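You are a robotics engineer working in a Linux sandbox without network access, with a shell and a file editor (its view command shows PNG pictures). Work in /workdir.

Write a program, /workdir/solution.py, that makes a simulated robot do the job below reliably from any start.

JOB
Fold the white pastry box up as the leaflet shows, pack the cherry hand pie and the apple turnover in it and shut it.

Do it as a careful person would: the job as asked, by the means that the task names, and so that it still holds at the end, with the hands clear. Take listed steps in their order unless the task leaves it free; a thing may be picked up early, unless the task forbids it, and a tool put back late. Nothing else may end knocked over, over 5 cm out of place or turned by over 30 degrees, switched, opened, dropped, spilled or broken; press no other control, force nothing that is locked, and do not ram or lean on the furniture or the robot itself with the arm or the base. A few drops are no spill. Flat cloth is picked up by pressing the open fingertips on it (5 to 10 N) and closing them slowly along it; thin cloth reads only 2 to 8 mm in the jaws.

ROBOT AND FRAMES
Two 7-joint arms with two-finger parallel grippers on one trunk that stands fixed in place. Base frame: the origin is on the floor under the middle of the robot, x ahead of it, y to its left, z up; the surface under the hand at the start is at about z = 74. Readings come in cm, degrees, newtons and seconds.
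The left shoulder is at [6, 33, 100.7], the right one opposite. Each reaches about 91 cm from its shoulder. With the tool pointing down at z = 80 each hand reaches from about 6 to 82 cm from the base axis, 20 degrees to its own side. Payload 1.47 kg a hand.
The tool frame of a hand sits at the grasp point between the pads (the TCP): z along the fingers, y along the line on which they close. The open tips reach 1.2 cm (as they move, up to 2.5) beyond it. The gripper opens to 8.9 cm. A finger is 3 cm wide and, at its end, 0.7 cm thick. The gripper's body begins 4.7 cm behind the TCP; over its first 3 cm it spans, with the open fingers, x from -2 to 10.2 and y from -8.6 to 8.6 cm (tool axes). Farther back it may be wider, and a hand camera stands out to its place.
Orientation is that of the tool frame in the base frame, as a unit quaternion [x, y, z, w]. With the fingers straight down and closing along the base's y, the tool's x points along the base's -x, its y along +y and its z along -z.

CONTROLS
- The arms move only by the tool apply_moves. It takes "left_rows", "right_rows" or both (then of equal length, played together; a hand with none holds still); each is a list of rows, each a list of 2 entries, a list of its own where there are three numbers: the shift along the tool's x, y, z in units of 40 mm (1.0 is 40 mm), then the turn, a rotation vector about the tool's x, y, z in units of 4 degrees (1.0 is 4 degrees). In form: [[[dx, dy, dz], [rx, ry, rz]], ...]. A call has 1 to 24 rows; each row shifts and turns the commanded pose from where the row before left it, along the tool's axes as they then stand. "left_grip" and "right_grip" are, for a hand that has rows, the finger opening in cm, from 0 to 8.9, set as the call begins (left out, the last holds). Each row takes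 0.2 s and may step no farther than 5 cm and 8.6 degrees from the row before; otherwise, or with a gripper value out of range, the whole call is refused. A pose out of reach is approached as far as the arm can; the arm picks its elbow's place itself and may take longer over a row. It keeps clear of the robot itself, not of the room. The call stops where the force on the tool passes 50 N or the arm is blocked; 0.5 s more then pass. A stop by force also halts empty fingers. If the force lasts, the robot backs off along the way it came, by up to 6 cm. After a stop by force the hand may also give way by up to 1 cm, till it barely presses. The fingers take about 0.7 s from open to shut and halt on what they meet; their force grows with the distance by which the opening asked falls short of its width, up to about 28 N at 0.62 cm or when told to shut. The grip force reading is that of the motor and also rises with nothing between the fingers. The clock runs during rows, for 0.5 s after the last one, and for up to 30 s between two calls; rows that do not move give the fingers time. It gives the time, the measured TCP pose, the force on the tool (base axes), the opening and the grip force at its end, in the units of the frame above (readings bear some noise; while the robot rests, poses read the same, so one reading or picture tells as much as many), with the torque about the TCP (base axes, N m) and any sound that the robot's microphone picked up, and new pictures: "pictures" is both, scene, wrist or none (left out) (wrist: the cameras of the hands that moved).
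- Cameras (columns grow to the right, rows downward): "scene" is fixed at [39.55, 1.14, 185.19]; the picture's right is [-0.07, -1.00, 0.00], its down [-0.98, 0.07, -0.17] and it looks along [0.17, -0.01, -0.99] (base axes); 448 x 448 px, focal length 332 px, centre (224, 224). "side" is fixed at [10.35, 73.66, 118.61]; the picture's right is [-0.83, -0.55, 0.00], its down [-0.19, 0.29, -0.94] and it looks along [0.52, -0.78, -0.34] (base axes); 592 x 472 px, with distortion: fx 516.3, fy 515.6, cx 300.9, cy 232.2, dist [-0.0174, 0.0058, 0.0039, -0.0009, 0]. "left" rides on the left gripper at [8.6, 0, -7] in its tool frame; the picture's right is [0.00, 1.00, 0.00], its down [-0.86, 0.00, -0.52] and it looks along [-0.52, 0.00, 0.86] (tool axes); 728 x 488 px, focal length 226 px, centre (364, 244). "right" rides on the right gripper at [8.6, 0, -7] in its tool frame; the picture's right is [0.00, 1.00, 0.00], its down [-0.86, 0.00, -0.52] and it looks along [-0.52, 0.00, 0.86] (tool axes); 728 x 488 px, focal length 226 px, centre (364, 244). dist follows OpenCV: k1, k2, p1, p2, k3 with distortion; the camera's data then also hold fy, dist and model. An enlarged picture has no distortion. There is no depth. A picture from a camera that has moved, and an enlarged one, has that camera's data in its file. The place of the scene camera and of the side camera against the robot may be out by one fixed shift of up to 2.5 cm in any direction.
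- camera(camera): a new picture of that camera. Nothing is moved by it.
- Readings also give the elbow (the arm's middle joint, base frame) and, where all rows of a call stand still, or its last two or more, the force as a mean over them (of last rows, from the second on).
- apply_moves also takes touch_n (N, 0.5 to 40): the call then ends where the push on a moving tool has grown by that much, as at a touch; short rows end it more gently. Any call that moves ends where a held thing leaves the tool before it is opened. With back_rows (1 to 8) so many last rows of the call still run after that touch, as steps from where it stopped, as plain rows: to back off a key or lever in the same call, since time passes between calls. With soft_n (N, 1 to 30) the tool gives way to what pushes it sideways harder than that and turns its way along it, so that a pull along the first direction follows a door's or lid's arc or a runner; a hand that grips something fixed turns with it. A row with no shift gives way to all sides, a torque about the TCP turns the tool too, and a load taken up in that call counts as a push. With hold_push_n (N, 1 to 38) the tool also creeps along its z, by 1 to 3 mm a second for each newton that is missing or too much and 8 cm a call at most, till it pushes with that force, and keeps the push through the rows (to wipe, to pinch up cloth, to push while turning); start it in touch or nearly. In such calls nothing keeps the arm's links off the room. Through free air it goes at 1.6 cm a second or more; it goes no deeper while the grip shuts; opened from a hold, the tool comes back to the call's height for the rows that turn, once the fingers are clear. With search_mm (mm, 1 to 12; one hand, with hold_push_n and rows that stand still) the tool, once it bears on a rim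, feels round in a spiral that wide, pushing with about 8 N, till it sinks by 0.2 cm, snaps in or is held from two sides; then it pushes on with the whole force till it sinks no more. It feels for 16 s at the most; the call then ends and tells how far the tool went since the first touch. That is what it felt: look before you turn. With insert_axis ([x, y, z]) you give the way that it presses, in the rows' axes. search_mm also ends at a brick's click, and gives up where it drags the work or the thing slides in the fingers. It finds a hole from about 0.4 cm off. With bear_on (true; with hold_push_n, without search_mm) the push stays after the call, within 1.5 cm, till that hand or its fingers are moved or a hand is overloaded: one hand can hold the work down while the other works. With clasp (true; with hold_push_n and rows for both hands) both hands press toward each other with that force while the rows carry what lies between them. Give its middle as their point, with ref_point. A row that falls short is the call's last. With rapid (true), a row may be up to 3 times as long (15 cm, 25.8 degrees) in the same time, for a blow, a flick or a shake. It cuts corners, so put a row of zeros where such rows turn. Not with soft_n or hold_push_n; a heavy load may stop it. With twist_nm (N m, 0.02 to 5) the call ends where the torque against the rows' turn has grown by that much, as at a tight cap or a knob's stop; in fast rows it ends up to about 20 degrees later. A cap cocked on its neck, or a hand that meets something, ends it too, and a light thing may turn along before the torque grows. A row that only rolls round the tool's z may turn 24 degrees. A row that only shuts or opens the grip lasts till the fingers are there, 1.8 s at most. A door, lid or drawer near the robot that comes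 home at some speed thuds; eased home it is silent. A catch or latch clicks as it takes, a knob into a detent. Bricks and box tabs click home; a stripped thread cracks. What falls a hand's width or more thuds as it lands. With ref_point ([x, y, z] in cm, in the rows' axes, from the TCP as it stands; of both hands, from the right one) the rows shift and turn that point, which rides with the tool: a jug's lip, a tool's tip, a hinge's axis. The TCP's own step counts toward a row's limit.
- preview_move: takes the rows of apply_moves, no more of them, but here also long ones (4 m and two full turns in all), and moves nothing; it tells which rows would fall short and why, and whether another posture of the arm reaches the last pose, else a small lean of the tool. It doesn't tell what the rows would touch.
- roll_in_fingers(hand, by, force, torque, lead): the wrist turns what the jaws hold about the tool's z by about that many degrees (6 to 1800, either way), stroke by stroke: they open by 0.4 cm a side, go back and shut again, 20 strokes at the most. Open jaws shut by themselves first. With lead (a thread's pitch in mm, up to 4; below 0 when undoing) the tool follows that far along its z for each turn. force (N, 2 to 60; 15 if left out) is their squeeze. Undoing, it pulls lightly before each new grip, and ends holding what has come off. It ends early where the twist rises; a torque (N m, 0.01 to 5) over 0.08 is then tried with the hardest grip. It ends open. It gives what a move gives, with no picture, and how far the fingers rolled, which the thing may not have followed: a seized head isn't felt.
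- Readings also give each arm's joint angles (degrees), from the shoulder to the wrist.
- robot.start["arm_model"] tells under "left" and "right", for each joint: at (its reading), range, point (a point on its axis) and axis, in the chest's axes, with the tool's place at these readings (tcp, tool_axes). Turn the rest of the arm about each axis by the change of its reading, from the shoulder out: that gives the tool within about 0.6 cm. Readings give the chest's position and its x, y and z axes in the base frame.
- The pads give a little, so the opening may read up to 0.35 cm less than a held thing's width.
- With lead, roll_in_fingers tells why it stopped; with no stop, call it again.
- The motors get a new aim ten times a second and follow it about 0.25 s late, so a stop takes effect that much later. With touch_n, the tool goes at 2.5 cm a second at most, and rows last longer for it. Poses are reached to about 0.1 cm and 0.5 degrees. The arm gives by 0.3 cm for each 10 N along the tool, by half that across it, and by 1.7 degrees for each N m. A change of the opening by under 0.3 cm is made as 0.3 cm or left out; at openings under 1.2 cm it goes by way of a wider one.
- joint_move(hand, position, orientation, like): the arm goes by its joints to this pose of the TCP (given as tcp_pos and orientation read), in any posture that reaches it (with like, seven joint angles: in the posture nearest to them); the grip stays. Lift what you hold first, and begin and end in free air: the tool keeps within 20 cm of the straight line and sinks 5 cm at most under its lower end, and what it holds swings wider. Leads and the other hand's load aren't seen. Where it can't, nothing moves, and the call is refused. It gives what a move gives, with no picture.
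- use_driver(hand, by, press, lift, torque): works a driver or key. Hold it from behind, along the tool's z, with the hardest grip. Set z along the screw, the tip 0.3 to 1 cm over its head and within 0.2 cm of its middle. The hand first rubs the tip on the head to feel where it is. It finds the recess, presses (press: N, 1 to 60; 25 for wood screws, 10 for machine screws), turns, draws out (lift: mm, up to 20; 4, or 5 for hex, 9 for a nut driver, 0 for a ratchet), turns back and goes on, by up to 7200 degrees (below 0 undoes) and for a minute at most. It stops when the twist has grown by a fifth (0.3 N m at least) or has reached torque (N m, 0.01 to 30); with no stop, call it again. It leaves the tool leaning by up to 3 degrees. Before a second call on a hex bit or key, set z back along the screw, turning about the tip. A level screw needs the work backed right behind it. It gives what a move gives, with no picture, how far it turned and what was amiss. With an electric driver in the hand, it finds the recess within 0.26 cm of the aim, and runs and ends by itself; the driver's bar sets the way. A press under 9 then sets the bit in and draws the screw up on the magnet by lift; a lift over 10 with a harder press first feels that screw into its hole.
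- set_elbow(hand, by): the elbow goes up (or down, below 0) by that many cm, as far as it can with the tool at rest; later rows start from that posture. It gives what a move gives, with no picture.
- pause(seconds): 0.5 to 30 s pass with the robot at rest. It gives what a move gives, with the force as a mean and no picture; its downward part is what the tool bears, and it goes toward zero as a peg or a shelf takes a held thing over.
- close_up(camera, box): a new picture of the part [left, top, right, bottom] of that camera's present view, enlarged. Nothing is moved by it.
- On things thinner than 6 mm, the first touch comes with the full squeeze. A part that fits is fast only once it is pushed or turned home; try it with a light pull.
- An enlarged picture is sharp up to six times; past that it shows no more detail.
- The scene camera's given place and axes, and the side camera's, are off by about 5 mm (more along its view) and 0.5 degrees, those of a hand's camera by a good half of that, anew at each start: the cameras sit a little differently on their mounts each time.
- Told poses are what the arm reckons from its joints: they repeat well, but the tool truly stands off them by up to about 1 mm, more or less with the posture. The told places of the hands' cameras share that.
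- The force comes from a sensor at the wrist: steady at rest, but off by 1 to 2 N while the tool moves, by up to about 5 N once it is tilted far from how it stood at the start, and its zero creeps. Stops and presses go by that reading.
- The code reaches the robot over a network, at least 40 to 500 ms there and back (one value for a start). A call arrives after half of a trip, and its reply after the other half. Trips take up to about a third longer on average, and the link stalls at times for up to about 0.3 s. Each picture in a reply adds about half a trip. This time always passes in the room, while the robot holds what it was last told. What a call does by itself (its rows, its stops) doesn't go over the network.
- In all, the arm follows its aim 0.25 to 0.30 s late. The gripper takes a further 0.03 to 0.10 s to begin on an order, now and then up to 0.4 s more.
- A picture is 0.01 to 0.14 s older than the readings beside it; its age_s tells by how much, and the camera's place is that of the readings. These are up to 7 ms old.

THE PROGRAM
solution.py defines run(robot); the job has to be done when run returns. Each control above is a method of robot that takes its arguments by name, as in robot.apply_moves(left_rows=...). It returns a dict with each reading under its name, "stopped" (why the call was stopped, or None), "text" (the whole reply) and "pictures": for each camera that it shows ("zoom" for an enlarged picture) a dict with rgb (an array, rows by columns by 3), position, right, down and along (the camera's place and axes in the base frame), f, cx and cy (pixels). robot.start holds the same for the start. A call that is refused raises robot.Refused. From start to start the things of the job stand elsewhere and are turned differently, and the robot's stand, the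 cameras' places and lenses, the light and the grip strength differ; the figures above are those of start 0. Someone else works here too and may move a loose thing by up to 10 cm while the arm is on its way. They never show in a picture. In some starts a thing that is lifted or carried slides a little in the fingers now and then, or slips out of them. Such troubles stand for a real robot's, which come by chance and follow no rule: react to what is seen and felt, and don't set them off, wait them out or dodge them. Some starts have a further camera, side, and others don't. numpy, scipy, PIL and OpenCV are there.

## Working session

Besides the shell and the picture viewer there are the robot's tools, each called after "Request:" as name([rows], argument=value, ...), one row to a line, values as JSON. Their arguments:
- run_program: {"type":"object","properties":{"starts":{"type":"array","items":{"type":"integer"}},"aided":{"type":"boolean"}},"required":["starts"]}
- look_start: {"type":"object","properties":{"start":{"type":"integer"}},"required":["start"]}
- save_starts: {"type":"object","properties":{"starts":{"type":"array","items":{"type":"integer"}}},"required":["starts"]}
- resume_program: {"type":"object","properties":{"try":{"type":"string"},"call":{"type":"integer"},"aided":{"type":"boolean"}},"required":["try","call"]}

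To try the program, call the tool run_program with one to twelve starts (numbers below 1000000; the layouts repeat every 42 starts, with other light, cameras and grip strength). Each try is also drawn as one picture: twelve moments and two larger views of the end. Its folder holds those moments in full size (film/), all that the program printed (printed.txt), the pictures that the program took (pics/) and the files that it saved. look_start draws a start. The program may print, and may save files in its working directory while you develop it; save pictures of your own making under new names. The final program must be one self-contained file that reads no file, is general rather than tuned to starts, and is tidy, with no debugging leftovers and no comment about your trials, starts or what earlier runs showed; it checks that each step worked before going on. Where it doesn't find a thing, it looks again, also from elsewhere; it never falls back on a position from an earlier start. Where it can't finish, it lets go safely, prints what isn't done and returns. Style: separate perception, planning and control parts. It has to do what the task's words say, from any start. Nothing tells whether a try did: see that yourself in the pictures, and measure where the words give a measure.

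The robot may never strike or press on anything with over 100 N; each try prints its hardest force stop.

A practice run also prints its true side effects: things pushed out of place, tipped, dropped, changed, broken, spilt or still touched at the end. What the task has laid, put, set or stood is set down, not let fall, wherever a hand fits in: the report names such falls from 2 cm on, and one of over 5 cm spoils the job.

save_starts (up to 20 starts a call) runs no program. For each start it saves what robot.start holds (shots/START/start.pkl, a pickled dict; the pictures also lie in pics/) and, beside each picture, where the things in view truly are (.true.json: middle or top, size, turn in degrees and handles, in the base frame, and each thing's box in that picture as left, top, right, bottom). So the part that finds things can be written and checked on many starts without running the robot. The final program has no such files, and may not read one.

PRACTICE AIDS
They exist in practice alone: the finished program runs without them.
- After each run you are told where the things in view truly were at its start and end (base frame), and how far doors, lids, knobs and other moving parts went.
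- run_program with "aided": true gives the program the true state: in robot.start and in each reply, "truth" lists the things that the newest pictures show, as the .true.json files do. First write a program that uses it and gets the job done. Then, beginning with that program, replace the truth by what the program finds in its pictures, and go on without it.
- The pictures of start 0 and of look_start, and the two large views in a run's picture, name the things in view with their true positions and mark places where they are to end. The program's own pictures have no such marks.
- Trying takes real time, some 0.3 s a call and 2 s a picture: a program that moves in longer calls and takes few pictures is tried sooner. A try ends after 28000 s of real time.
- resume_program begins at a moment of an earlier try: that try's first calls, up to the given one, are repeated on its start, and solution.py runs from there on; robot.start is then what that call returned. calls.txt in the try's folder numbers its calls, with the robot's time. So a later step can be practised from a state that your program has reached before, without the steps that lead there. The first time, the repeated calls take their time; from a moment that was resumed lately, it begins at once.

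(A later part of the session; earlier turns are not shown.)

```bash
cd /workdir && cat src/e_job.py
```

```text
# ======================================================================
# The job
# ======================================================================


class Job:
    """The steps of the job.  The front hand works at the front wall, the rear hand at the lid."""

    def __init__(self, robot):
        self.body = Body(robot)
        self.eyes = Eyes(self.body)
        self.table = TABLE_HEIGHT
        self.box = self.edge = self.stations = self.front = self.rear = self.holder = None
        self.pastries = {}
        self.steps = [
            ("finding the blank and the pastries", self.survey),
            ("laying the blank at the table's edge", self.lay_blank),
            ("folding the sides up", self.fold_sides),
            ("turning the ears in", self.fold_ears),
            ("raising the front wall", self.raise_front_wall),
            ("locking the inner wall", self.lock_inner_wall),
            ("raising the back wall", self.raise_back_wall),
            ("folding the lid's wings and flap", self.fold_lid),
            ("standing the lid up", self.stand_lid),
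            (f"packing the {PIE}", lambda: self.pack(PIE)),
            (f"packing the {TURNOVER}", lambda: self.pack(TURNOVER)),
            ("shutting the box", self.shut)]

    # ----- means that many steps share -----

    def angle(self, crease):
        return self.box.angles[crease]

    def expect(self, angles):
        self.box.angles.update(angles)

    def other(self, arm):
        return self.rear if arm is self.front else self.front

    def lookout(self, arm):
        """The way to where a hand looks at the box."""
        standing = self.angle("back wall") > 30.0 and self.angle("lid") < 80.0
        height = 33.0 if standing else 25.0
        v = -14.0 if arm is self.front else 20.0
        return arm.route(look_pose(self.box, v, height), self.table + height - 8.0)

    def look(self, *arms):
        """Measure the box from above with some hands, by default with those that do not hold it."""
        arms = arms or [arm for arm in self.body.arms if arm is not self.holder]
        if self.holder in arms:
            self.holder = None
        self.body.move({arm: self.lookout(arm) for arm in arms}, grips=dict.fromkeys(arms, 0.0))
        box = self.eyes.measure(self.box, arms)
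        if box is None and len(arms) < 2:
            return self.look(*self.body.arms)
        if box is None:
            box = self.eyes.search(self.box)
        if box is None:
            raise Trouble("the box is not to be seen")
        self.box = box

    def hold(self, arm):
        """Pin the base to the table with one hand, and measure the box with the other."""
        if self.holder is not arm:
            end = FRONT if arm is self.front else BACK
            self.press(arm, pose_at(self.box.at(0.0, 4.0 * end), aim(leaning(end * self.box.v, 22.0), end * self.box.v)))

    def press(self, arm, pose, force=20.0):
        """Press on the card with one hand, and measure the box with the other."""
        other = self.other(arm)
        if self.holder is other:
            other.move(self.lookout(other))
        self.holder = None
        arm.travel(shifted(pose, 1.1 * UP), self.table + 15.0, grip=0.0)
        arm.bear(force)
        self.holder = arm
        self.look()
        if self.holder is not arm or np.linalg.norm(level(arm.tip - pose[0] - TIP * pose[1][:, 2])) > 2.5:
            raise Trouble("the box moved away under the hand")

    def back_off(self):
        """Part the fingers a little and lift both hands straight up."""
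        self.holder = None
        for arm in self.body.arms:
            position, _ = arm.pose
            if position[2] < self.table + 24.0:
                arm.stay(2, grip=min(8.9, arm.gap + 1.2) if arm.squeeze > 1.0 and arm.gap > 0.1 else None)
                arm.shift(min(14.0, self.table + 26.0 - position[2]) * UP, 2.0)

    def repeat(self, action, done, failure, tries=3):
        """Do something till the box shows that it has worked."""
        for attempt in range(tries):
            if done():
                return
            try:
                action(attempt)
            except Trouble as trouble:
                print(f"Trying again, as {trouble}.")
                self.back_off()
                self.look(*self.body.arms)
        if not done():
            raise Trouble(failure)

    def lies_at(self, station, distance=0.6, angle=2.5):
        offset = self.box.offset(station)
        return offset[0] < distance and offset[1] < angle

    # ----- getting ready -----

    def survey(self):
        """Find the blank, the pastries and the table's edge."""
        for y in (27.0, 15.0, 40.0):
            self.body.move({arm: arm.route(survey_pose(arm, y), 105.0) for arm in self.body.arms},
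                           grips=dict.fromkeys(self.body.arms, 0.0))
            blank, pastries = self.eyes.survey(self.table)
            self.box = self.box or blank
            self.pastries.update(pastries)
            if self.box and len(self.pastries) == 2:
                break
        else:
            raise Trouble("they are not all to be seen")
        self.front, self.rear = self.body.arms[::-self.box.sense]
        self.feel_table()
        self.stations = plan_stations(self.edge, self.table, self.box.sense)
        self.calibrate()

    def feel_table(self):
        """Touch the table's near edge and its top, away from the blank."""
        areas = blank_areas(self.box)
        y = max((-2.0, 2.0, -10.0, 10.0, -18.0, 18.0),
                key=lambda y: min(8.0, clearance([(x, y, 0.0) for x in range(22, 42, 4)], areas)))
        arm, axes = self.body.right if y > 0 else self.body.left, aim(-UP, AHEAD)
        aside = self.other(arm)
        self.body.move({arm: arm.route(pose_at([22.0, y, self.table + 2.0], axes), self.table + 15.0),
                        aside: aside.route(survey_pose(aside, 35.0), self.table + 15.0)})
        if arm.shift(-3.0 * UP, SLOW, touch_n=3.0) or not arm.shift(28.0 * AHEAD, SLOW, touch_n=3.0):
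            raise Trouble("the table's edge is not to be felt")
        arm.shift(-0.6 * AHEAD, SLOW)
        arm.shift(1.2 * AHEAD, 0.1, touch_n=2.0)
        self.edge = arm.tip[0] + BLADE_HALF_WIDTH
        arm.move([shifted(arm.pose, shift) for shift in (-AHEAD, 2.0 * UP - AHEAD, 2.0 * UP + 2.5 * AHEAD)], STEADY)
        if not arm.shift(-2.0 * UP, 0.1, touch_n=2.0):
            raise Trouble("the table's top is not to be felt")
        if abs(arm.tip[2] - self.table) > 0.25:
            self.table = self.box.origin[2] = arm.tip[2]

    def calibrate(self):
        """Look at the flat blank from several sides, to learn how the hands' cameras sit."""
        views = []
        for spin, height in ((70.0, 14.0), (-70.0, 14.0), (0.0, 24.0)):
            paths = {}
            for arm, v in ((self.front, -12.0), (self.rear, 26.0)):
                point = self.box.at(0.0, v, height)
                outward = unit(level(point - arm.shoulder))
                point = point - outward * max(0.0, arm.reach(point) - 64.0)
                paths[arm] = arm.route((point, aim(-UP, turn(UP, spin) @ outward)), self.table + 14.0)
            self.body.move(paths)
            views += [self.eyes.view(arm) for arm in self.body.arms]
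        self.box = self.eyes.calibrate(self.box, views) or self.box

    def clear(self, areas):
        """Move the pastries out of the way of the work."""
        for name in self.pastries:
            for _ in range(3):
                if clearance(self.pastries[name].outline, areas) > 1.5:
                    break
                self.park(name, areas)

    def lay_blank(self):
        """Slide the blank to where its near side hangs over the table's edge."""
        def slide(_):
            self.clear(work_areas(self.box, self.stations))
            self.look(*self.body.arms)
            blank, goal = self.box, self.stations.tray
            spots = drag_spots(blank, goal, self.front, self.rear, self.edge)

            def poses(box, height):
                return {arm: pose_at(box.at(*spot, height), aim(-UP, box.u)) for arm, spot in spots.items()}

            self.body.move({arm: arm.route(pose, self.table + 10.0) for arm, pose in poses(blank, 2.0).items()})
            self.body.move({arm: [pose] for arm, pose in poses(blank, 0.6).items()}, SLOW)
            self.body.move({arm: [arm.pose] for arm in spots}, settle=3, hold_push_n=15.0)
            way = [poses(blank.towards(goal, share), 0.0) for share in np.linspace(0.2, 1.0, 5)]
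            self.body.move({arm: [(level(stop[arm][0]) + arm.pose[0][2] * UP, stop[arm][1]) for stop in way]
                            for arm in spots}, 1.0, hold_push_n=15.0)
            self.box = blank.towards(goal)
            self.look(*self.body.arms)

        self.repeat(slide, lambda: self.lies_at(self.stations.tray, 1.3, 3.0), "the blank does not slide", 4)

    # ----- the tray -----

    def fold_sides(self):
        def crease_far_side(attempt):
            """Lift the rest of the blank against the far side, which then stands off the table."""
            box = self.box
            self.press(self.front, pose_at(box.at(13.0, -4.0), aim(-UP, -box.v)), 15.0)
            box, top = self.box, 55.0 + 10.0 * attempt
            self.rear.travel(shifted(blank_lift_pose(box, 0.0), -1.7 * box.u), self.table + 10.0)
            self.rear.move([blank_lift_pose(box, angle) for angle in sweep(0.0, top, 2.0)], 1.0, settle=2)
            self.rear.move([blank_lift_pose(box, angle) for angle in sweep(top, 0.0, 3.5)], 1.5)
            self.rear.shift(-2.0 * box.u)
            self.expect({SIDE[FAR]: 19.0})
            self.look(*self.body.arms)

        def fold(side, attempt):
            arm = self.front if side == FAR else self.rear
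            self.hold(self.other(arm))
            box, start = self.box, min(self.angle(SIDE[side]), 70.0)
            arm.travel(shifted(side_pose(box, side, start), 1.5 * side * box.u), self.table + 10.0)
            arm.move([side_pose(box, side, angle) for angle in sweep(start, 162.0, 6.0)], 1.0, settle=2 + 10 * attempt)
            arm.move([side_pose(box, side, angle) for angle in sweep(162.0, 72.0, 10.0)], 1.5)
            self.expect({SIDE[side]: 86.0, EAR[side, FRONT]: -24.0, EAR[side, BACK]: -24.0})
            self.look()

        self.repeat(crease_far_side, lambda: self.angle(SIDE[FAR]) > 12.0, "the far side stays flat")
        for side in (FAR, NEAR):
            self.repeat(lambda attempt: fold(side, attempt), lambda: self.angle(SIDE[side]) > 78.0,
                        f"the {SIDE[side]} does not stay up")

    def fold_ear(self, side, end, top, rest, dwell):
        """Sweep an ear in past its place; it springs back to about `rest`."""
        arm = self.front if end == FRONT else self.rear
        self.hold(self.other(arm))
        box, start = self.box, self.angle(EAR[side, end]) - 30.0
        arm.travel(ear_pose(box, side, end, start), self.table + 10.0)
        arm.move([ear_pose(box, side, end, angle) for angle in sweep(start, top, 10.0)], STEADY, settle=dwell)
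        arm.move([ear_pose(box, side, end, angle) for angle in sweep(top, rest - 12.0, 12.0)], 1.5)
        self.expect({EAR[side, end]: rest})
        self.look()

    def fold_ears(self):
        for end in (BACK, FRONT):
            for side in (NEAR, FAR):
                self.repeat(lambda attempt: self.fold_ear(side, end, 152.0, 79.0, 2 + 10 * attempt),
                            lambda: self.angle(EAR[side, end]) > 65.0, f"the {EAR[side, end]} does not stay in")

    def raise_front_wall(self):
        def crease(attempt):
            """Tip the tray up against the front wall, which then stands off the table."""
            self.press(self.front, pose_at(self.box.at(0.0, -13.0), aim(leaning(-self.box.v, 15.0), self.box.u)), 15.0)
            box, top = self.box, 42.0 + 8.0 * attempt
            grip, upward = side_grip(box)

            def tipped(first, last):
                return [swung(grip, box.at(0.0, -HALF_V, CARD / 2), np.cross(box.v, UP), angle)
                        for angle in sweep(first, last, 4.0)]

            self.rear.move(self.rear.route(shifted(grip, 5.0 * upward), self.table + 12.0), grip=4.0)
            self.rear.move(grip, 1.5)
            self.rear.stay(grip=0.0)
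            self.rear.move(tipped(0.0, top), STEADY, settle=3)
            self.rear.move(tipped(top, 12.0), 1.5)
            self.holder = None
            self.front.shift(box.along(0.0, -4.0, 9.0))
            self.rear.move(tipped(12.0, 0.0), 1.5)
            self.rear.stay(grip=3.0)
            self.rear.shift(7.0 * upward)
            self.expect({"front wall": 14.0})
            self.look()

        def lift(attempt):
            self.hold(self.rear)
            box, start = self.box, self.angle("front wall")
            self.front.travel(shifted(front_wall_pose(box, start), -2.0 * box.v), self.table + 14.0)
            self.front.move([front_wall_pose(box, angle) for angle in sweep(start, 90.0, 5.0)], STEADY,
                            settle=2 + 10 * attempt)
            self.front.shift(box.along(0.0, -9.0, 2.0), 2.0)
            self.expect({"front wall": 44.0})
            self.look()

        self.repeat(crease, lambda: self.angle("front wall") > 8.0, "the front wall stays flat")
        self.repeat(lift, lambda: self.angle("front wall") > 33.0, "the front wall does not stay up")

    def lock_inner_wall(self):
        def bend(attempt):
            """Pinch the inner wall and turn it against the front wall."""
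            self.hold(self.rear)
            box, arm = self.box, self.front
            front, start = self.angle("front wall") + 3.0, self.angle("rim") + self.angle("inner wall")

            def turning(first, last, count):
                return [inner_wall_grip(box, *angles) for angles in np.linspace(first, last, count)]

            arm.move(arm.route(inner_wall_grip(box, front, start, 11.0), self.table + 16.0), grip=4.5)
            arm.move(inner_wall_grip(box, front, start), 1.5)
            arm.stay(grip=0.0)
            arm.move(turning((front, start), (25.0, 95.0), 14), 1.0, settle=10 + 10 * attempt)
            arm.move(turning((25.0, 95.0), (40.0, 45.0), 6), 1.0)
            arm.stay(grip=4.0)
            arm.move(inner_wall_grip(box, 40.0, 45.0, 10.0), 2.0)
            self.expect({"front wall": 44.0, "rim": 0.0, "inner wall": 40.0})
            self.look()

        def roll(_):
            """Roll the inner wall over the ears with one hand and press its tabs home with the other."""
            self.hold(self.rear)
            box, arm, clicks = self.box, self.front, self.body.clicks
            arm.travel(jaw_pose(box, 1, -17.0, 7.2, 5.0, 25.0), self.table + 16.0, grip=5.0)
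            over = ((-9.0, 7.6, 25.0), (-6.6, 7.0, 25.0), (-5.8, 6.0, 25.0), (-5.5, 5.0, 22.0),
                    (-5.2, 4.0, 15.0), (-5.0, 3.0, 10.0), (-5.0, 2.3, 5.0))
            arm.move([jaw_pose(box, 1, v, w, 5.0, tilt) for v, w, tilt in over], SLOW)
< truncated 12 characters >for gap, v, w in ((4.0, -9.7, 2.0), (3.0, -9.5, 1.8), (2.0, -9.4, 1.6), (1.3, -9.3, 1.3)):
                arm.move(jaw_pose(box, -1, v, w, gap), 0.5, grip=gap, settle=1)
            arm.move(jaw_pose(box, -1, -9.3, 1.5, 1.3, u=5.5), 1.0)
            arm.move(jaw_pose(box, -1, -9.15, 1.5, 0.75, u=5.5), SLOW, grip=0.75, settle=2)
            self.holder = None
            pusher = aim(leaning(box.along(-0.6, 0.8), 25.0), -box.v)
            self.rear.move(self.rear.route(pose_at(box.at(-5.0, -8.7, 7.0), pusher), self.table + 12.0))
            self.rear.shift(-1.8 * UP, 0.15, touch_n=3.0)
            for _ in range(12):
                if self.body.clicks >= clicks + 2 or self.rear.force[2] > 32.0:
                    break
                self.rear.shift(-0.3 * UP, 0.15, settle=1)
            self.rear.shift(box.along(0.0, 2.0, 6.0), 2.0)
            arm.stay(grip=3.0)
            arm.shift(8.0 * UP)
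            if self.body.clicks > clicks:
                self.expect({"front wall": 90.0, "rim": 90.0, "inner wall": 90.0, SIDE[NEAR]: 90.0, SIDE[FAR]: 90.0,
                             EAR[NEAR, FRONT]: 90.0, EAR[FAR, FRONT]: 90.0})
            else:
                self.expect({"front wall": 52.0, "rim": 28.0, "inner wall": 76.0})
            self.look()

        self.repeat(bend, lambda: self.angle("rim") + self.angle("inner wall") > 28.0, "the inner wall stays straight")
        self.repeat(roll, lambda: self.angle("front wall") > 82.0, "the tabs do not click home")

    # ----- the lid -----

    def carry(self, station):
        """Slide the box to a station by its front wall."""
        def slide(_):
            if self.holder:
                self.look(*self.body.arms)
            box, arm = self.box, self.front
            self.rear.move(self.rear.route(look_pose(max(box, station, key=lambda place: place.origin @ box.v),
                                                     24.0, 33.0), self.table + 33.0))
            arm.move(arm.route(shifted(tray_grip(box), 5.0 * UP), self.table + 12.0), grip=4.0)
            arm.move(tray_grip(box), 2.0)
            arm.stay(grip=0.0)
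            arm.move(tray_grip(station), 1.5)
            arm.stay(grip=3.0)
            arm.shift(6.0 * UP)
            self.box = box.towards(station)
            self.look()

        self.repeat(slide, lambda: self.lies_at(station), "the box does not slide")

    def raise_back_wall(self):
        def lift(attempt):
            self.hold(self.front)
            box, arm, start = self.box, self.rear, max(0.0, self.angle("back wall") - 4.0)
            arm.travel(shifted(lid_lift_pose(box, start), box.along(-1.0, 2.8)), self.table + 8.0 + 0.4 * start)
            arm.move([lid_lift_pose(box, slope) for slope in sweep(start, 92.0, 3.5)], STEADY, settle=15 + 20 * attempt)
            arm.move([lid_lift_pose(box, slope) for slope in sweep(92.0, 35.0, 6.0)], 1.5)
            arm.shift(box.along(-3.0, 5.0))
            self.expect({"back wall": 27.0})
            self.look()

        for side in (NEAR, FAR):
            self.repeat(lambda attempt: self.fold_ear(side, BACK, 168.0, 94.0, 10 + 15 * attempt),
                        lambda: self.angle(EAR[side, BACK]) > 88.0, f"the {EAR[side, BACK]} does not stay in")
        self.carry(self.stations.lid)
        self.repeat(lift, lambda: self.angle("back wall") > 17.0, "the back wall falls flat again")

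    def fold_lid_panel(self, crease, pose, approach, u, top, rest, dwell):
        """Lay the lid flat with one hand, its panel's edge onto the other's blade, and sweep that panel over."""
        if self.holder:
            self.look(*self.body.arms)
        box, slope = self.box, self.angle("back wall")
        start = max(26.0, self.angle(crease) - 10.0)
        self.front.move(self.front.route(lid_press_pose(box, slope + 15.0, u), self.table + 16.0))
        if slope > 14.0:
            self.front.move([lid_press_pose(box, angle, u) for angle in sweep(slope + 15.0, 14.0, 8.0)], STEADY)
        self.rear.travel(shifted(pose(box, start), box.along(*approach, 0.3)), self.table + 14.0)
        self.rear.move(pose(box, start), 1.0)
        self.front.move([lid_press_pose(box, angle, u) for angle in sweep(14.0, 3.0, 4.0)], 0.4)
        self.front.bear(15.0)
        self.rear.move([pose(box, angle) for angle in sweep(start, top, 6.0)], 1.0, settle=dwell)
        self.rear.move([pose(box, angle) for angle in sweep(top, rest - 25.0, 10.0)], 1.5)
        self.rear.shift(13.0 * UP + 1.5 * unit(box.along(*approach)))
        self.front.move([lid_press_pose(box, angle, u) for angle in sweep(8.0, 40.0, 8.0)], STEADY)
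        self.expect({crease: rest, "back wall": 0.75 * slope})
        self.look()

    def fold_lid(self):
        def fold_wing(side, approach):
            def fold(attempt):
                self.fold_lid_panel(WING[side], lambda box, angle: wing_pose(box, side, angle), approach,
                                    -2.0 * side, 172.0, 95.0, 8 + 15 * attempt)

            self.repeat(fold, lambda: self.angle(WING[side]) > 87.0, f"the {WING[side]} does not stay up")

        def fold_flap(attempt):
            self.fold_lid_panel("flap", flap_pose, (0.0, 3.0), 0.0, 108.0 + 10.0 * attempt, 60.0, 4)

        fold_wing(NEAR, (-2.5, 0.0))
        self.carry(self.stations.packing)
        fold_wing(FAR, (0.3, 7.0))
        self.repeat(fold_flap, lambda: self.angle("flap") > 48.0, "the flap does not stay up")

    def swing_lid(self, lid):
        """Push the lid over the tray, with the front hand keeping the tray from sliding."""
        box, arm = self.box, self.rear
        back, start = self.angle("back wall"), self.angle("lid")
        stop = backstop_pose(box, FRONT)
        self.front.travel(shifted(stop, -1.5 * box.v), self.table + 14.0)
        self.front.move(stop, SLOW)
        if back + start < 45.0:
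            slope = back + 0.75 * start
            arm.travel(shifted(lid_end_pose(box, slope - 2.0), 5.0 * box.v), self.table + 22.0)
            path = [lid_end_pose(box, angle) for angle in sweep(slope - 2.0, 45.0, 4.0)]
            path += [lid_face_pose(box, angle, 3.0, 14.6, 40.0) for angle in sweep(50.0, 90.0, 4.0)]
            start = 3.0
        else:
            arm.travel(shifted(lid_face_pose(box, back, start, 12.0, 40.0), 3.0 * box.v), self.table + 30.0)
            path = [lid_face_pose(box, angle, start, 12.0, 40.0) for angle in sweep(back, 90.0, 4.0)]
        path += [lid_face_pose(box, 90.0, angle, 12.0, np.interp(angle, [0.0, 60.0], [40.0, 20.0]))
                 for angle in sweep(start, lid, 3.0)]
        arm.move(path, 1.2, settle=2)

    def stand_lid(self):
        def crease(attempt):
            self.swing_lid(70.0)
            box = self.box
            self.rear.stay(5 + 15 * attempt)
            way = np.linspace((90.0, 70.0, 20.0), (40.0, 30.0, 40.0), 10)
            self.rear.move([lid_face_pose(box, back, lid, 12.0, tilt) for back, lid, tilt in way], 1.5)
            self.rear.shift(4.0 * box.v)
            self.front.shift(-1.5 * box.v)
            self.expect({"back wall": 48.0, "lid": 40.0})
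            self.look()

        self.repeat(crease, lambda: self.angle("back wall") + self.angle("lid") > 60.0, "the lid does not stay up")

    # ----- the pastries -----

    def hand_for(self, pastry):
        return min(self.body.arms, key=lambda arm: arm.reach(pastry.centre))

    def spot(self, name, arm):
        """Look for a pastry from where a hand is, and then from elsewhere."""
        pastry = self.eyes.pastry(name, arm, self.pastries[name].centre)
        for y in (27.0, 15.0, 40.0):
            if pastry:
                break
            self.body.move({hand: hand.route(survey_pose(hand, y), 108.0) for hand in self.body.arms})
            pastry = self.eyes.pastries(self.table).get(name)
        if not pastry:
            raise Trouble(f"the {name} is not to be seen")
        self.pastries[name] = pastry
        return pastry

    def height_over(self, point):
        """The height at which a hand may go to a point."""
        by_lid = self.angle("back wall") > 30.0 and np.linalg.norm(level(point - self.box.at(0.0, 5.0))) < 22.0
        return self.table + (33.0 if by_lid else 12.0)

    def pick(self, name, twist):
        """Take a pastry up gently, drawing it into reach first.  Returns the hand that holds it."""
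        for _ in range(8):
            pastry = self.pastries[name]
            arm = self.hand_for(pastry)
            if arm.reach(pastry.centre) > UPRIGHT_REACH:
                arm.move(arm.route(peer_pose(arm, pastry.centre), self.table + 12.0), grip=3.0)
                if np.linalg.norm(self.spot(name, arm).centre - pastry.centre) < 3.0:
                    self.rake(arm, name)
                continue
            above = shifted(pastry_grip(arm, pastry, twist(arm)), 10.0 * UP)
            arm.move(arm.route(above, self.height_over(pastry.centre)), grip=7.2)
            if np.linalg.norm(self.spot(name, arm).centre - pastry.centre) > 2.5:
                continue
            grip = pastry_grip(arm, self.pastries[name], arm.twist(*arm.pose))
            arm.move(arm.glide(arm.pose, shifted(grip, 3.0 * UP)), 2.5)
            if not arm.move(grip, SLOW, touch_n=2.5) and self.close_gently(arm):
                return arm
            arm.stay(grip=7.2)
            arm.shift(10.0 * UP)
        raise Trouble(f"the {name} cannot be taken up")

    def rake(self, arm, name):
        pastry = self.pastries[name]
        start, end = rake_path(arm, pastry)
        arm.move(arm.route(shifted(start, 2.5 * UP), self.table + 6.0))
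        if not arm.move(start, SLOW, touch_n=2.5):
            arm.move(end, 1.0)
            self.pastries[name] = pastry._replace(centre=pastry.centre + 0.85 * (end[0] - start[0]))
            arm.shift(1.5 * unit(start[0] - end[0]) + 0.5 * UP, 2.0)
        arm.shift(4.0 * UP)

    @staticmethod
    def close_gently(arm):
        """Close the jaws in small steps till they just bear.  Returns whether they hold something."""
        for gap in np.arange(5.8, 3.5, -0.3):
            arm.stay(2, grip=float(gap))
            if gap < 5.3 and arm.squeeze > 1.4:
                return True
        return False

    def set_down(self, arm, name, points, low, direction, floor):
        """Carry the held pastry along some points and lay it down.  Only the first `low` points lie low."""
        position, axes = arm.pose
        turned = arm.glide((position, axes), (level(points[low - 1]) + position[2] * UP, aim(-UP, direction)))
        stops = [level(point) + position[2] * UP for point in points]
        path = [(position + 1.2 * UP, axes)]
        length = np.cumsum([0.0] + [np.linalg.norm(b - a) for a, b in zip(stops[:low - 1], stops[1:low])])
        for share, (_, attitude) in zip(np.arange(1, len(turned) + 1) / len(turned), turned):
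            place = [np.interp(share * length[-1], length, column) for column in np.transpose(stops[:low])]
            path.append((place + (1.2 if low > 1 else 7.0) * UP, attitude))
        if low < len(points):
            path += [(stop + 7.0 * UP, turned[-1][1]) for stop in stops[low - 1:]]
        try:
            arm.move(path, 2.0)
            arm.move((stops[-1] + floor * UP, turned[-1][1]), 1.0)
        except Trouble as trouble:
            print(f"The {name} was not carried all the way, as {trouble}.")
            if arm.squeeze > 0.8:
                arm.move((level(arm.pose[0]) + (position[2] + CARD) * UP, arm.pose[1]), SLOW, touch_n=2.5)
        arm.stay(2, grip=arm.gap + 1.0)
        self.pastries[name] = Pastry(name, level(arm.pose[0]) + self.table * UP, arm.pose[1][:, 0])
        arm.shift(11.0 * UP, 2.5)
        self.spot(name, arm)

    def park(self, name, areas):
        arm = self.pick(name, lambda hand: 0.0)
        spot = parking_spot(arm, self.pastries[name], areas + blank_areas(self.box), self.edge)
        direction = pastry_grip(arm, spot, arm.twist(*arm.pose))[1][:, 0]
        self.set_down(arm, name, [arm.pose[0], spot.centre], 2, direction, 0.05)

    def packed(self, name):
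        return np.abs(self.box.local(self.pastries[name].outline)[:, :2]).max() < 8.0

    def pack(self, name):
        def put_in(_):
            box = self.box
            taken = [box.local(self.pastries[other].centre)[0] for other in self.pastries
                     if other != name and self.packed(other)]
            from_behind = box.local(self.pastries[name].centre)[1] > 0.0
            slot = box.at(SLOT_U * (-np.sign(taken[0]) if taken else 1 if from_behind else -1), SLOT_V)
            self.body.move({hand: hand.route(survey_pose(hand, 38.0), self.table + 33.0) for hand in self.body.arms})
            arm = self.pick(name, lambda hand: hand.twist(slot, aim(-UP, -box.v)))
            self.set_down(arm, name, *way_into(box, arm.pose[0], slot), -box.v, CARD + 0.05)

        self.repeat(put_in, lambda: self.packed(name), f"the {name} is not in the box", 4)

    # ----- shutting -----

    def is_shut(self):
        return self.angle("back wall") > 80.0 and self.angle("lid") > 85.0

    def shut(self):
        def tuck(_):
            self.look(*self.body.arms)
            self.carry(self.stations.packing)
            box = self.box
            self.swing_lid(66.0)
            self.front.shift(box.along(0.0, -4.0, 10.0))
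            self.front.move(tuck_pose(box, 62.0, 40.0))
            self.front.move([tuck_pose(box, 66.0, flap) for flap in sweep(50.0, 72.0, 4.0)], SLOW)
            stop = backstop_pose(box, BACK)
            self.rear.move([shifted(self.rear.pose, box.along(0.0, 4.0, 4.0)), shifted(stop, box.along(0.0, 2.0, 8.0)),
                            shifted(stop, 2.0 * box.v)])
            self.rear.move(stop, 0.5)
            way = ((66.0, 90.0), (68.0, 104.0), (76.0, 104.0), (81.0, 100.0), (81.0, 88.0))
            self.front.move([tuck_pose(box, lid, flap) for lid, flap in way], 0.3, settle=1)
            self.front.shift(box.along(0.0, -2.0, 0.2), 0.5)
            self.rear.shift(box.along(0.0, 6.0, 8.0))
            self.front.shift(box.along(0.0, -3.0, 9.0))
            self.front.move([pose_at(box.at(0.0, -6.0, height), aim(-UP, -box.v)) for height in (14.0, 10.0)])
            self.front.move(pose_at(box.at(0.0, -6.0, 5.3), aim(-UP, -box.v)), 0.3, touch_n=8.0)
            self.expect({"back wall": 88.0, "lid": 92.0, "flap": 87.0})
            self.look()

        self.repeat(tuck, self.is_shut, "the lid does not stay shut")

    def let_go(self):
        try:
            self.back_off()
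        except Trouble as trouble:
            print(f"The hands are not clear, as {trouble}.")


def run(robot):
    job = Job(robot)
    for index, (_, step) in enumerate(job.steps):
        try:
            step()
        except Trouble as trouble:
            job.let_go()
            print(f"Stopped, as {trouble}. Not done: {'; '.join(name for name, _ in job.steps[index:])}.")
            return
    print("The box is folded, packed and shut.")
```

```bash
cd /workdir && cat dev/dbg.py dev/aided.py dev/mk.sh dev/util.py; ls runs | tail -20; ls runs/035_start4
```

```text
# ---------------- development aids ----------------
import pickle, time
np.set_printoptions(precision=1, suppress=True, linewidth=200)
SHORT={'near side':'NS','far side':'FS','near front ear':'NFE','far front ear':'FFE','near back ear':'NBE','far back ear':'FBE','front wall':'FW','rim':'WT','inner wall':'IW','back wall':'BW','lid':'LID','flap':'FL','near wing':'NW','far wing':'FWG'}
TRUTH={}; FRESH=set(); NCALL=[0]; RECORD=[]; NPIC=[0]; JOB=[None]; STATES={}
def _note(rep):
    if rep.get('truth'): FRESH.clear()
    for t in rep.get('truth',[]) or []:
        k=t['name'].replace('white pastry box ',''); TRUTH[k]=t; FRESH.add(k)
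_call=Body.call
def _dcall(self,control,**a):
    NCALL[0]+=1
    rep=_call(self,control,**a); _note(rep)
    if control=='camera':
        NPIC[0]+=1; rep['pictures'][a['camera']]['n']=NPIC[0]
    for line in rep.get('text','').split('\n'):
        if any(w in line for w in ('thud','heard','out of reach')): print('  !!',NCALL[0],line[:150].replace('approached as far as the arm can',''))
    return rep
Body.call=_dcall
def truth_name(crease,sense):
    n={'rim':'wall top','flap':'lid flap'}.get(crease,crease).replace('wing','lid wing')
    return n.replace('near','left' if sense>0 else 'right').replace('far','right' if sense>0 else 'left')
def true_box(prior=None,fresh=None):
    t=TRUTH['white pastry box']; b=Box([*t['centre'][:2],74.0],t['yaw']+90,prior and prior.angles)
    for c in CREASES:
        k=truth_name(c,b.sense)
        if k in (fresh if fresh is not None else TRUTH) and 'now' in TRUTH[k]: b.angles[c]=TRUTH[k]['now']
    return b
def show(b,ref=None):
    return f"({b.origin[0]:.1f},{b.origin[1]:.1f},{b.heading:.0f}) "+' '.join(f"{SHORT[c]}={b.angles[c]:.0f}" for c in CREASES if abs(b.angles[c]-(ref.angles[c] if ref else 0))>2.5)
def true_pastry(name):
    t=TRUTH[name]; return Pastry(name,np.array([*t['centre'][:2],74.0]),compass(t['yaw']))
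def record(kind,pics,**more):
    RECORD.append(dict(kind=kind,call=NCALL[0],pics=[p['n'] for p in pics],truth={k:dict(v) for k,v in TRUTH.items()},readings={k:v for k,v in JOB[0].body.readings.items() if k not in('pictures','truth','text','arm_model')},**more))
    pickle.dump(RECORD,open('record.pkl','wb'))
def plain(b): return (b.origin.tolist(),b.heading,dict(b.angles))
LAST=[None]
class TrueEyes:
    def __init__(self,body): self.body=body
    def shots(self,cams):
        fresh=set(); pics=[]
        for c in cams: pics.append(self.body.picture(c)); fresh|=FRESH
        return pics,fresh
    def view(self,arm):
        p,_=self.shots([arm.name]); record('view',p); return p[0]
    def survey(self,table):
        p,f=self.shots(['left','right','scene']); record('survey',p)
        return true_box(),{n:true_pastry(n) for n in (PIE,TURNOVER) if n in TRUTH}
    def pastries(self,table): return self.survey(table)[1]
    def calibrate(self,box,views): return true_box()
    def measure(self,box,arms):
        p,f=self.shots([a.name for a in arms]); b=true_box(box,f); record('measure',p,expected=plain(box),fresh=f)
        print(f"[{NCALL[0]}] {self.body.readings['clock']:.0f}s {show(b,LAST[0])}"); LAST[0]=b; return b
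    def search(self,box): return None
    def pastry(self,name,arm,near):
        p,f=self.shots([arm.name]); record('pastry',p,name=name); return true_pastry(name) if name in f else None
def dev_run(robot,first=0,last=99,state=None,eyes=None):
    global Eyes
    if eyes: Eyes=eyes
    _note(robot.start); job=JOB[0]=Job(robot)
    if state:
        job.box=Box(*state['box']); job.edge=state['edge']; job.front,job.rear=job.body.arms[::-job.box.sense]
        job.stations=plan_stations(job.edge,job.table,job.box.sense); job.holder=state['holder'] and getattr(job.body,state['holder'])
        job.pastries={n:Pastry(n,*map(np.array,p)) for n,p in state['pastries'].items()}; NCALL[0]=state['call']
        if state.get('mounts'): job.eyes.mounts={k:np.array(v) for k,v in state['mounts'].items()}
    for i,(name,step) in list(enumerate(job.steps))[first:last+1]:
        if job.box:
            STATES[i]=dict(call=NCALL[0],box=plain(job.box),edge=job.edge,holder=job.holder and job.holder.name,pastries={n:(p.centre.tolist(),p.direction.tolist()) for n,p in job.pastries.items()},mounts={k:v.tolist() for k,v in getattr(job.eyes,'mounts',{}).items()})
            pickle.dump(STATES,open('states.pkl','wb'))
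        print(f"== {i} {name} @{NCALL[0]}"+(f" edge {job.edge:.1f} table {job.table:.2f}" if i==1 else ''))
        try: step()
        except Trouble as t:
            job.let_go(); print('STOPPED',t); return
    print('DONE')
def run(robot): dev_run(robot,eyes=TrueEyes)
#!/bin/bash
cd /workdir; cat src/*.py dev/dbg.py "$@" > solution.py; python3 -m py_compile solution.py
import json, pickle, numpy as np, cv2
from PIL import Image
def loadpic(base):
    c=json.load(open(base+'.json')); c['rgb']=np.array(Image.open(base+'.png').convert('RGB')); return c
def proj(c,P):
    P=np.asarray(P,float)-np.array(c['position'])
    z=P@np.array(c['along']); x=P@np.array(c['right'])/z; y=P@np.array(c['down'])/z
    if 'dist' in c and c['dist'] is not None:
        k1,k2,p1,p2,k3=c['dist'][:5]; r2=x*x+y*y; g=1+k1*r2+k2*r2*r2+k3*r2**3
        x,y=x*g+2*p1*x*y+p2*(r2+2*x*x), y*g+p1*(r2+2*y*y)+2*p2*x*y
    return np.stack([c['cx']+c['f']*x, c['cy']+c.get('fy',c['f'])*y],-1)
def rect(c,centre,yaw,xr,yr,res,z):
    xs=np.arange(xr[0],xr[1],res); ys=np.arange(yr[1],yr[0],-res)
    X,Y=np.meshgrid(xs,ys); a=np.radians(yaw)
    P=np.stack([centre[0]+X*np.cos(a)-Y*np.sin(a),centre[1]+X*np.sin(a)+Y*np.cos(a),np.full_like(X,z)],-1)
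    uv=(proj(c,P)-0.5).astype(np.float32)
    return cv2.remap(c['rgb'],uv[...,0],uv[...,1],cv2.INTER_CUBIC)
018_start4
019_start4
020_start4
021_start4
022_start4
023_start4
024_start4
025_start4
026_start4
027_start4
028_start4
029_start4
030_start4
031_start4
032_start4
033_start4
034_start4
034_start5
035_start18
035_start4
calls.txt
film
film.png
pics
printed.txt
record.pkl
solution.py
states.pkl
```

```bash
cd /workdir && cat runs/035_start4/printed.txt; echo ------; cat runs/035_start18/printed.txt; sed -n 165,215p runs/035_start4/calls.txt | cut -c1-250
```

```text
== 0 finding the blank and the pastries @0
== 1 laying the blank at the table's edge @21 edge 36.4 table 74.00
[24] 52s (57.3,5.6,91) 
[31] 66s (48.9,-4.3,90) 
[34] 70s (48.9,-4.3,90) 
[41] 83s (47.8,-5.3,90) 
== 2 folding the sides up @41
[46] 93s (48.0,-5.3,90) 
[55] 118s (48.1,-5.1,89) 
[60] 128s (48.2,-5.4,89) 
[67] 148s (48.3,-5.6,89) FS=83 FFE=-21 FBE=-21
[73] 163s (48.5,-5.4,89) 
[80] 182s (48.7,-5.3,89) NS=82
== 3 turning the ears in @80
[86] 198s (48.7,-5.2,89) 
[92] 216s (48.7,-5.2,89) 
[98] 230s (48.9,-5.6,89) 
[104] 246s (49.1,-5.8,89) NS=74
[110] 262s (49.1,-5.9,89) FS=74
== 4 raising the front wall @110
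[116] 275s (49.2,-5.7,89) 
[128] 302s (49.4,-5.6,89) 
[133] 313s (49.7,-6.0,89) 
[139] 330s (49.8,-6.2,89) FW=41
== 5 locking the inner wall @139
[148] 351s (49.9,-6.3,88) 
Trying again, as a move was stopped: stopped in row 2 (right hand): the held thing left the tool; the commanded pose is now the measured one.
[183] 421s (54.7,-5.5,88) NS=82 NFE=82 FFE=83 FW=50 IW=86
[188] 432s (55.0,-5.7,88) FS=84
Trying again, as a move was stopped: stopped in row 3 (right hand): the held thing left the tool; the commanded pose is now the measured one.
[203] 463s (53.3,-10.9,88) NS=89 FS=89 NFE=90 FFE=90 FW=90 WT=54 IW=126 BW=-10
== 6 raising the back wall @203
[208] 474s (62.2,-15.3,-3) BW=12 LID=35
  !! 209 left hand out of reach, : row 7 (row 7: the arm is stretched; short by 1.0 cm and 2.0 degrees)
Trying again, as the left hand did not get where it was sent.
  !! 211 left hand out of reach, : row 1 (row 1: the arm is stretched; short by 1.0 cm and 0.0 degrees)
  !! 213 left hand out of reach, : row 1 (row 1: the arm is stretched; short by 1.0 cm and 0.0 degrees)
The hands are not clear, as the left hand did not get where it was sent.
STOPPED the left hand did not get where it was sent
------
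== 0 finding the blank and the pastries @0
== 1 laying the blank at the table's edge @21 edge 26.5 table 74.00
[24] 39s (42.8,2.3,-106) 
[31] 51s (38.8,1.2,-94) 
[34] 53s (38.8,1.2,-94) 
[41] 63s (38.0,1.0,-91) 
== 2 folding the sides up @41
[46] 71s (38.2,0.9,-91) 
[55] 92s (38.2,0.6,-90) 
[60] 100s (38.4,0.8,-90) 
[67] 117s (38.5,0.9,-90) FS=82 FFE=-21 FBE=-20
[73] 129s (38.6,0.8,-90) 
[80] 146s (38.9,0.6,-89) NS=83 NFE=-27 NBE=-27
== 3 turning the ears in @80
[86] 160s (38.9,0.6,-89) 
[92] 174s (38.9,0.6,-89) 
[98] 186s (39.1,0.9,-89) 
[104] 200s (39.1,1.0,-89) NS=74 NFE=76
[110] 214s (39.2,1.1,-89) FS=73 FFE=75
== 4 raising the front wall @110
[116] 224s (39.3,0.9,-89) 
[128] 248s (39.2,0.9,-89) 
[133] 257s (39.5,1.2,-89) 
[139] 272s (39.5,1.3,-89) FW=40
== 5 locking the inner wall @139
[148] 290s (39.5,1.5,-89) FW=41 WT=3
Trying again, as a move was stopped: stopped in row 5 (left hand): the held thing left the tool; the commanded pose is now the measured one.
[164] 325s (40.3,1.8,-92) NS=82 NFE=81 FFE=81 FW=49 IW=65
[169] 333s (40.4,2.1,-93) FS=82
Trying again, as a move was stopped: stopped in row 2 (left hand): the held thing left the tool; the commanded pose is now the measured one.
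[183] 359s (40.5,2.3,-93) WT=9 IW=78
[188] 368s (40.8,2.6,-93) 
Trying again, as a move was stopped: stopped in row 3 (left hand): the held thing left the tool; the commanded pose is now the measured one.
[202] 394s (40.9,3.4,-93) 
STOPPED the tabs do not click home
165 391.8 s apply_moves
166 393.4 s apply_moves
167 395.1 s apply_moves
168 396.7 s apply_moves
169 398.3 s apply_moves
170 400.0 s apply_moves
171 401.7 s apply_moves
172 403.2 s apply_moves
173 405.0 s apply_moves
174 406.7 s apply_moves
175 408.5 s apply_moves
176 410.0 s apply_moves
177 411.4 s apply_moves
178 414.0 s apply_moves
179 415.3 s apply_moves
180 417.8 s apply_moves
181 421.2 s apply_moves
182 421.7 s camera
183 422.4 s camera
184 426.7 s apply_moves
185 428.4 s apply_moves
186 430.2 s apply_moves
187 431.8 s apply_moves
188 432.2 s camera
189 434.5 s apply_moves
190 436.1 s apply_moves
191 441.9 s apply_moves
192 444.5 s apply_moves
193 446.1 s apply_moves
194 447.7 s apply_moves
195 449.2 s apply_moves
196 451.0 s apply_moves
197 452.6 s apply_moves
198 455.0 s apply_moves
199 456.7 s apply_moves
200 459.1 s apply_moves
201 463.4 s apply_moves
202 463.8 s camera
203 464.5 s camera
204 468.7 s apply_moves
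205 470.6 s apply_moves
206 472.4 s apply_moves
207 473.8 s apply_moves
208 474.4 s camera
209 477.1 s apply_moves
210 478.5 s apply_moves
211 480.0 s apply_moves
212 481.4 s apply_moves
213 482.8 s apply_moves
```

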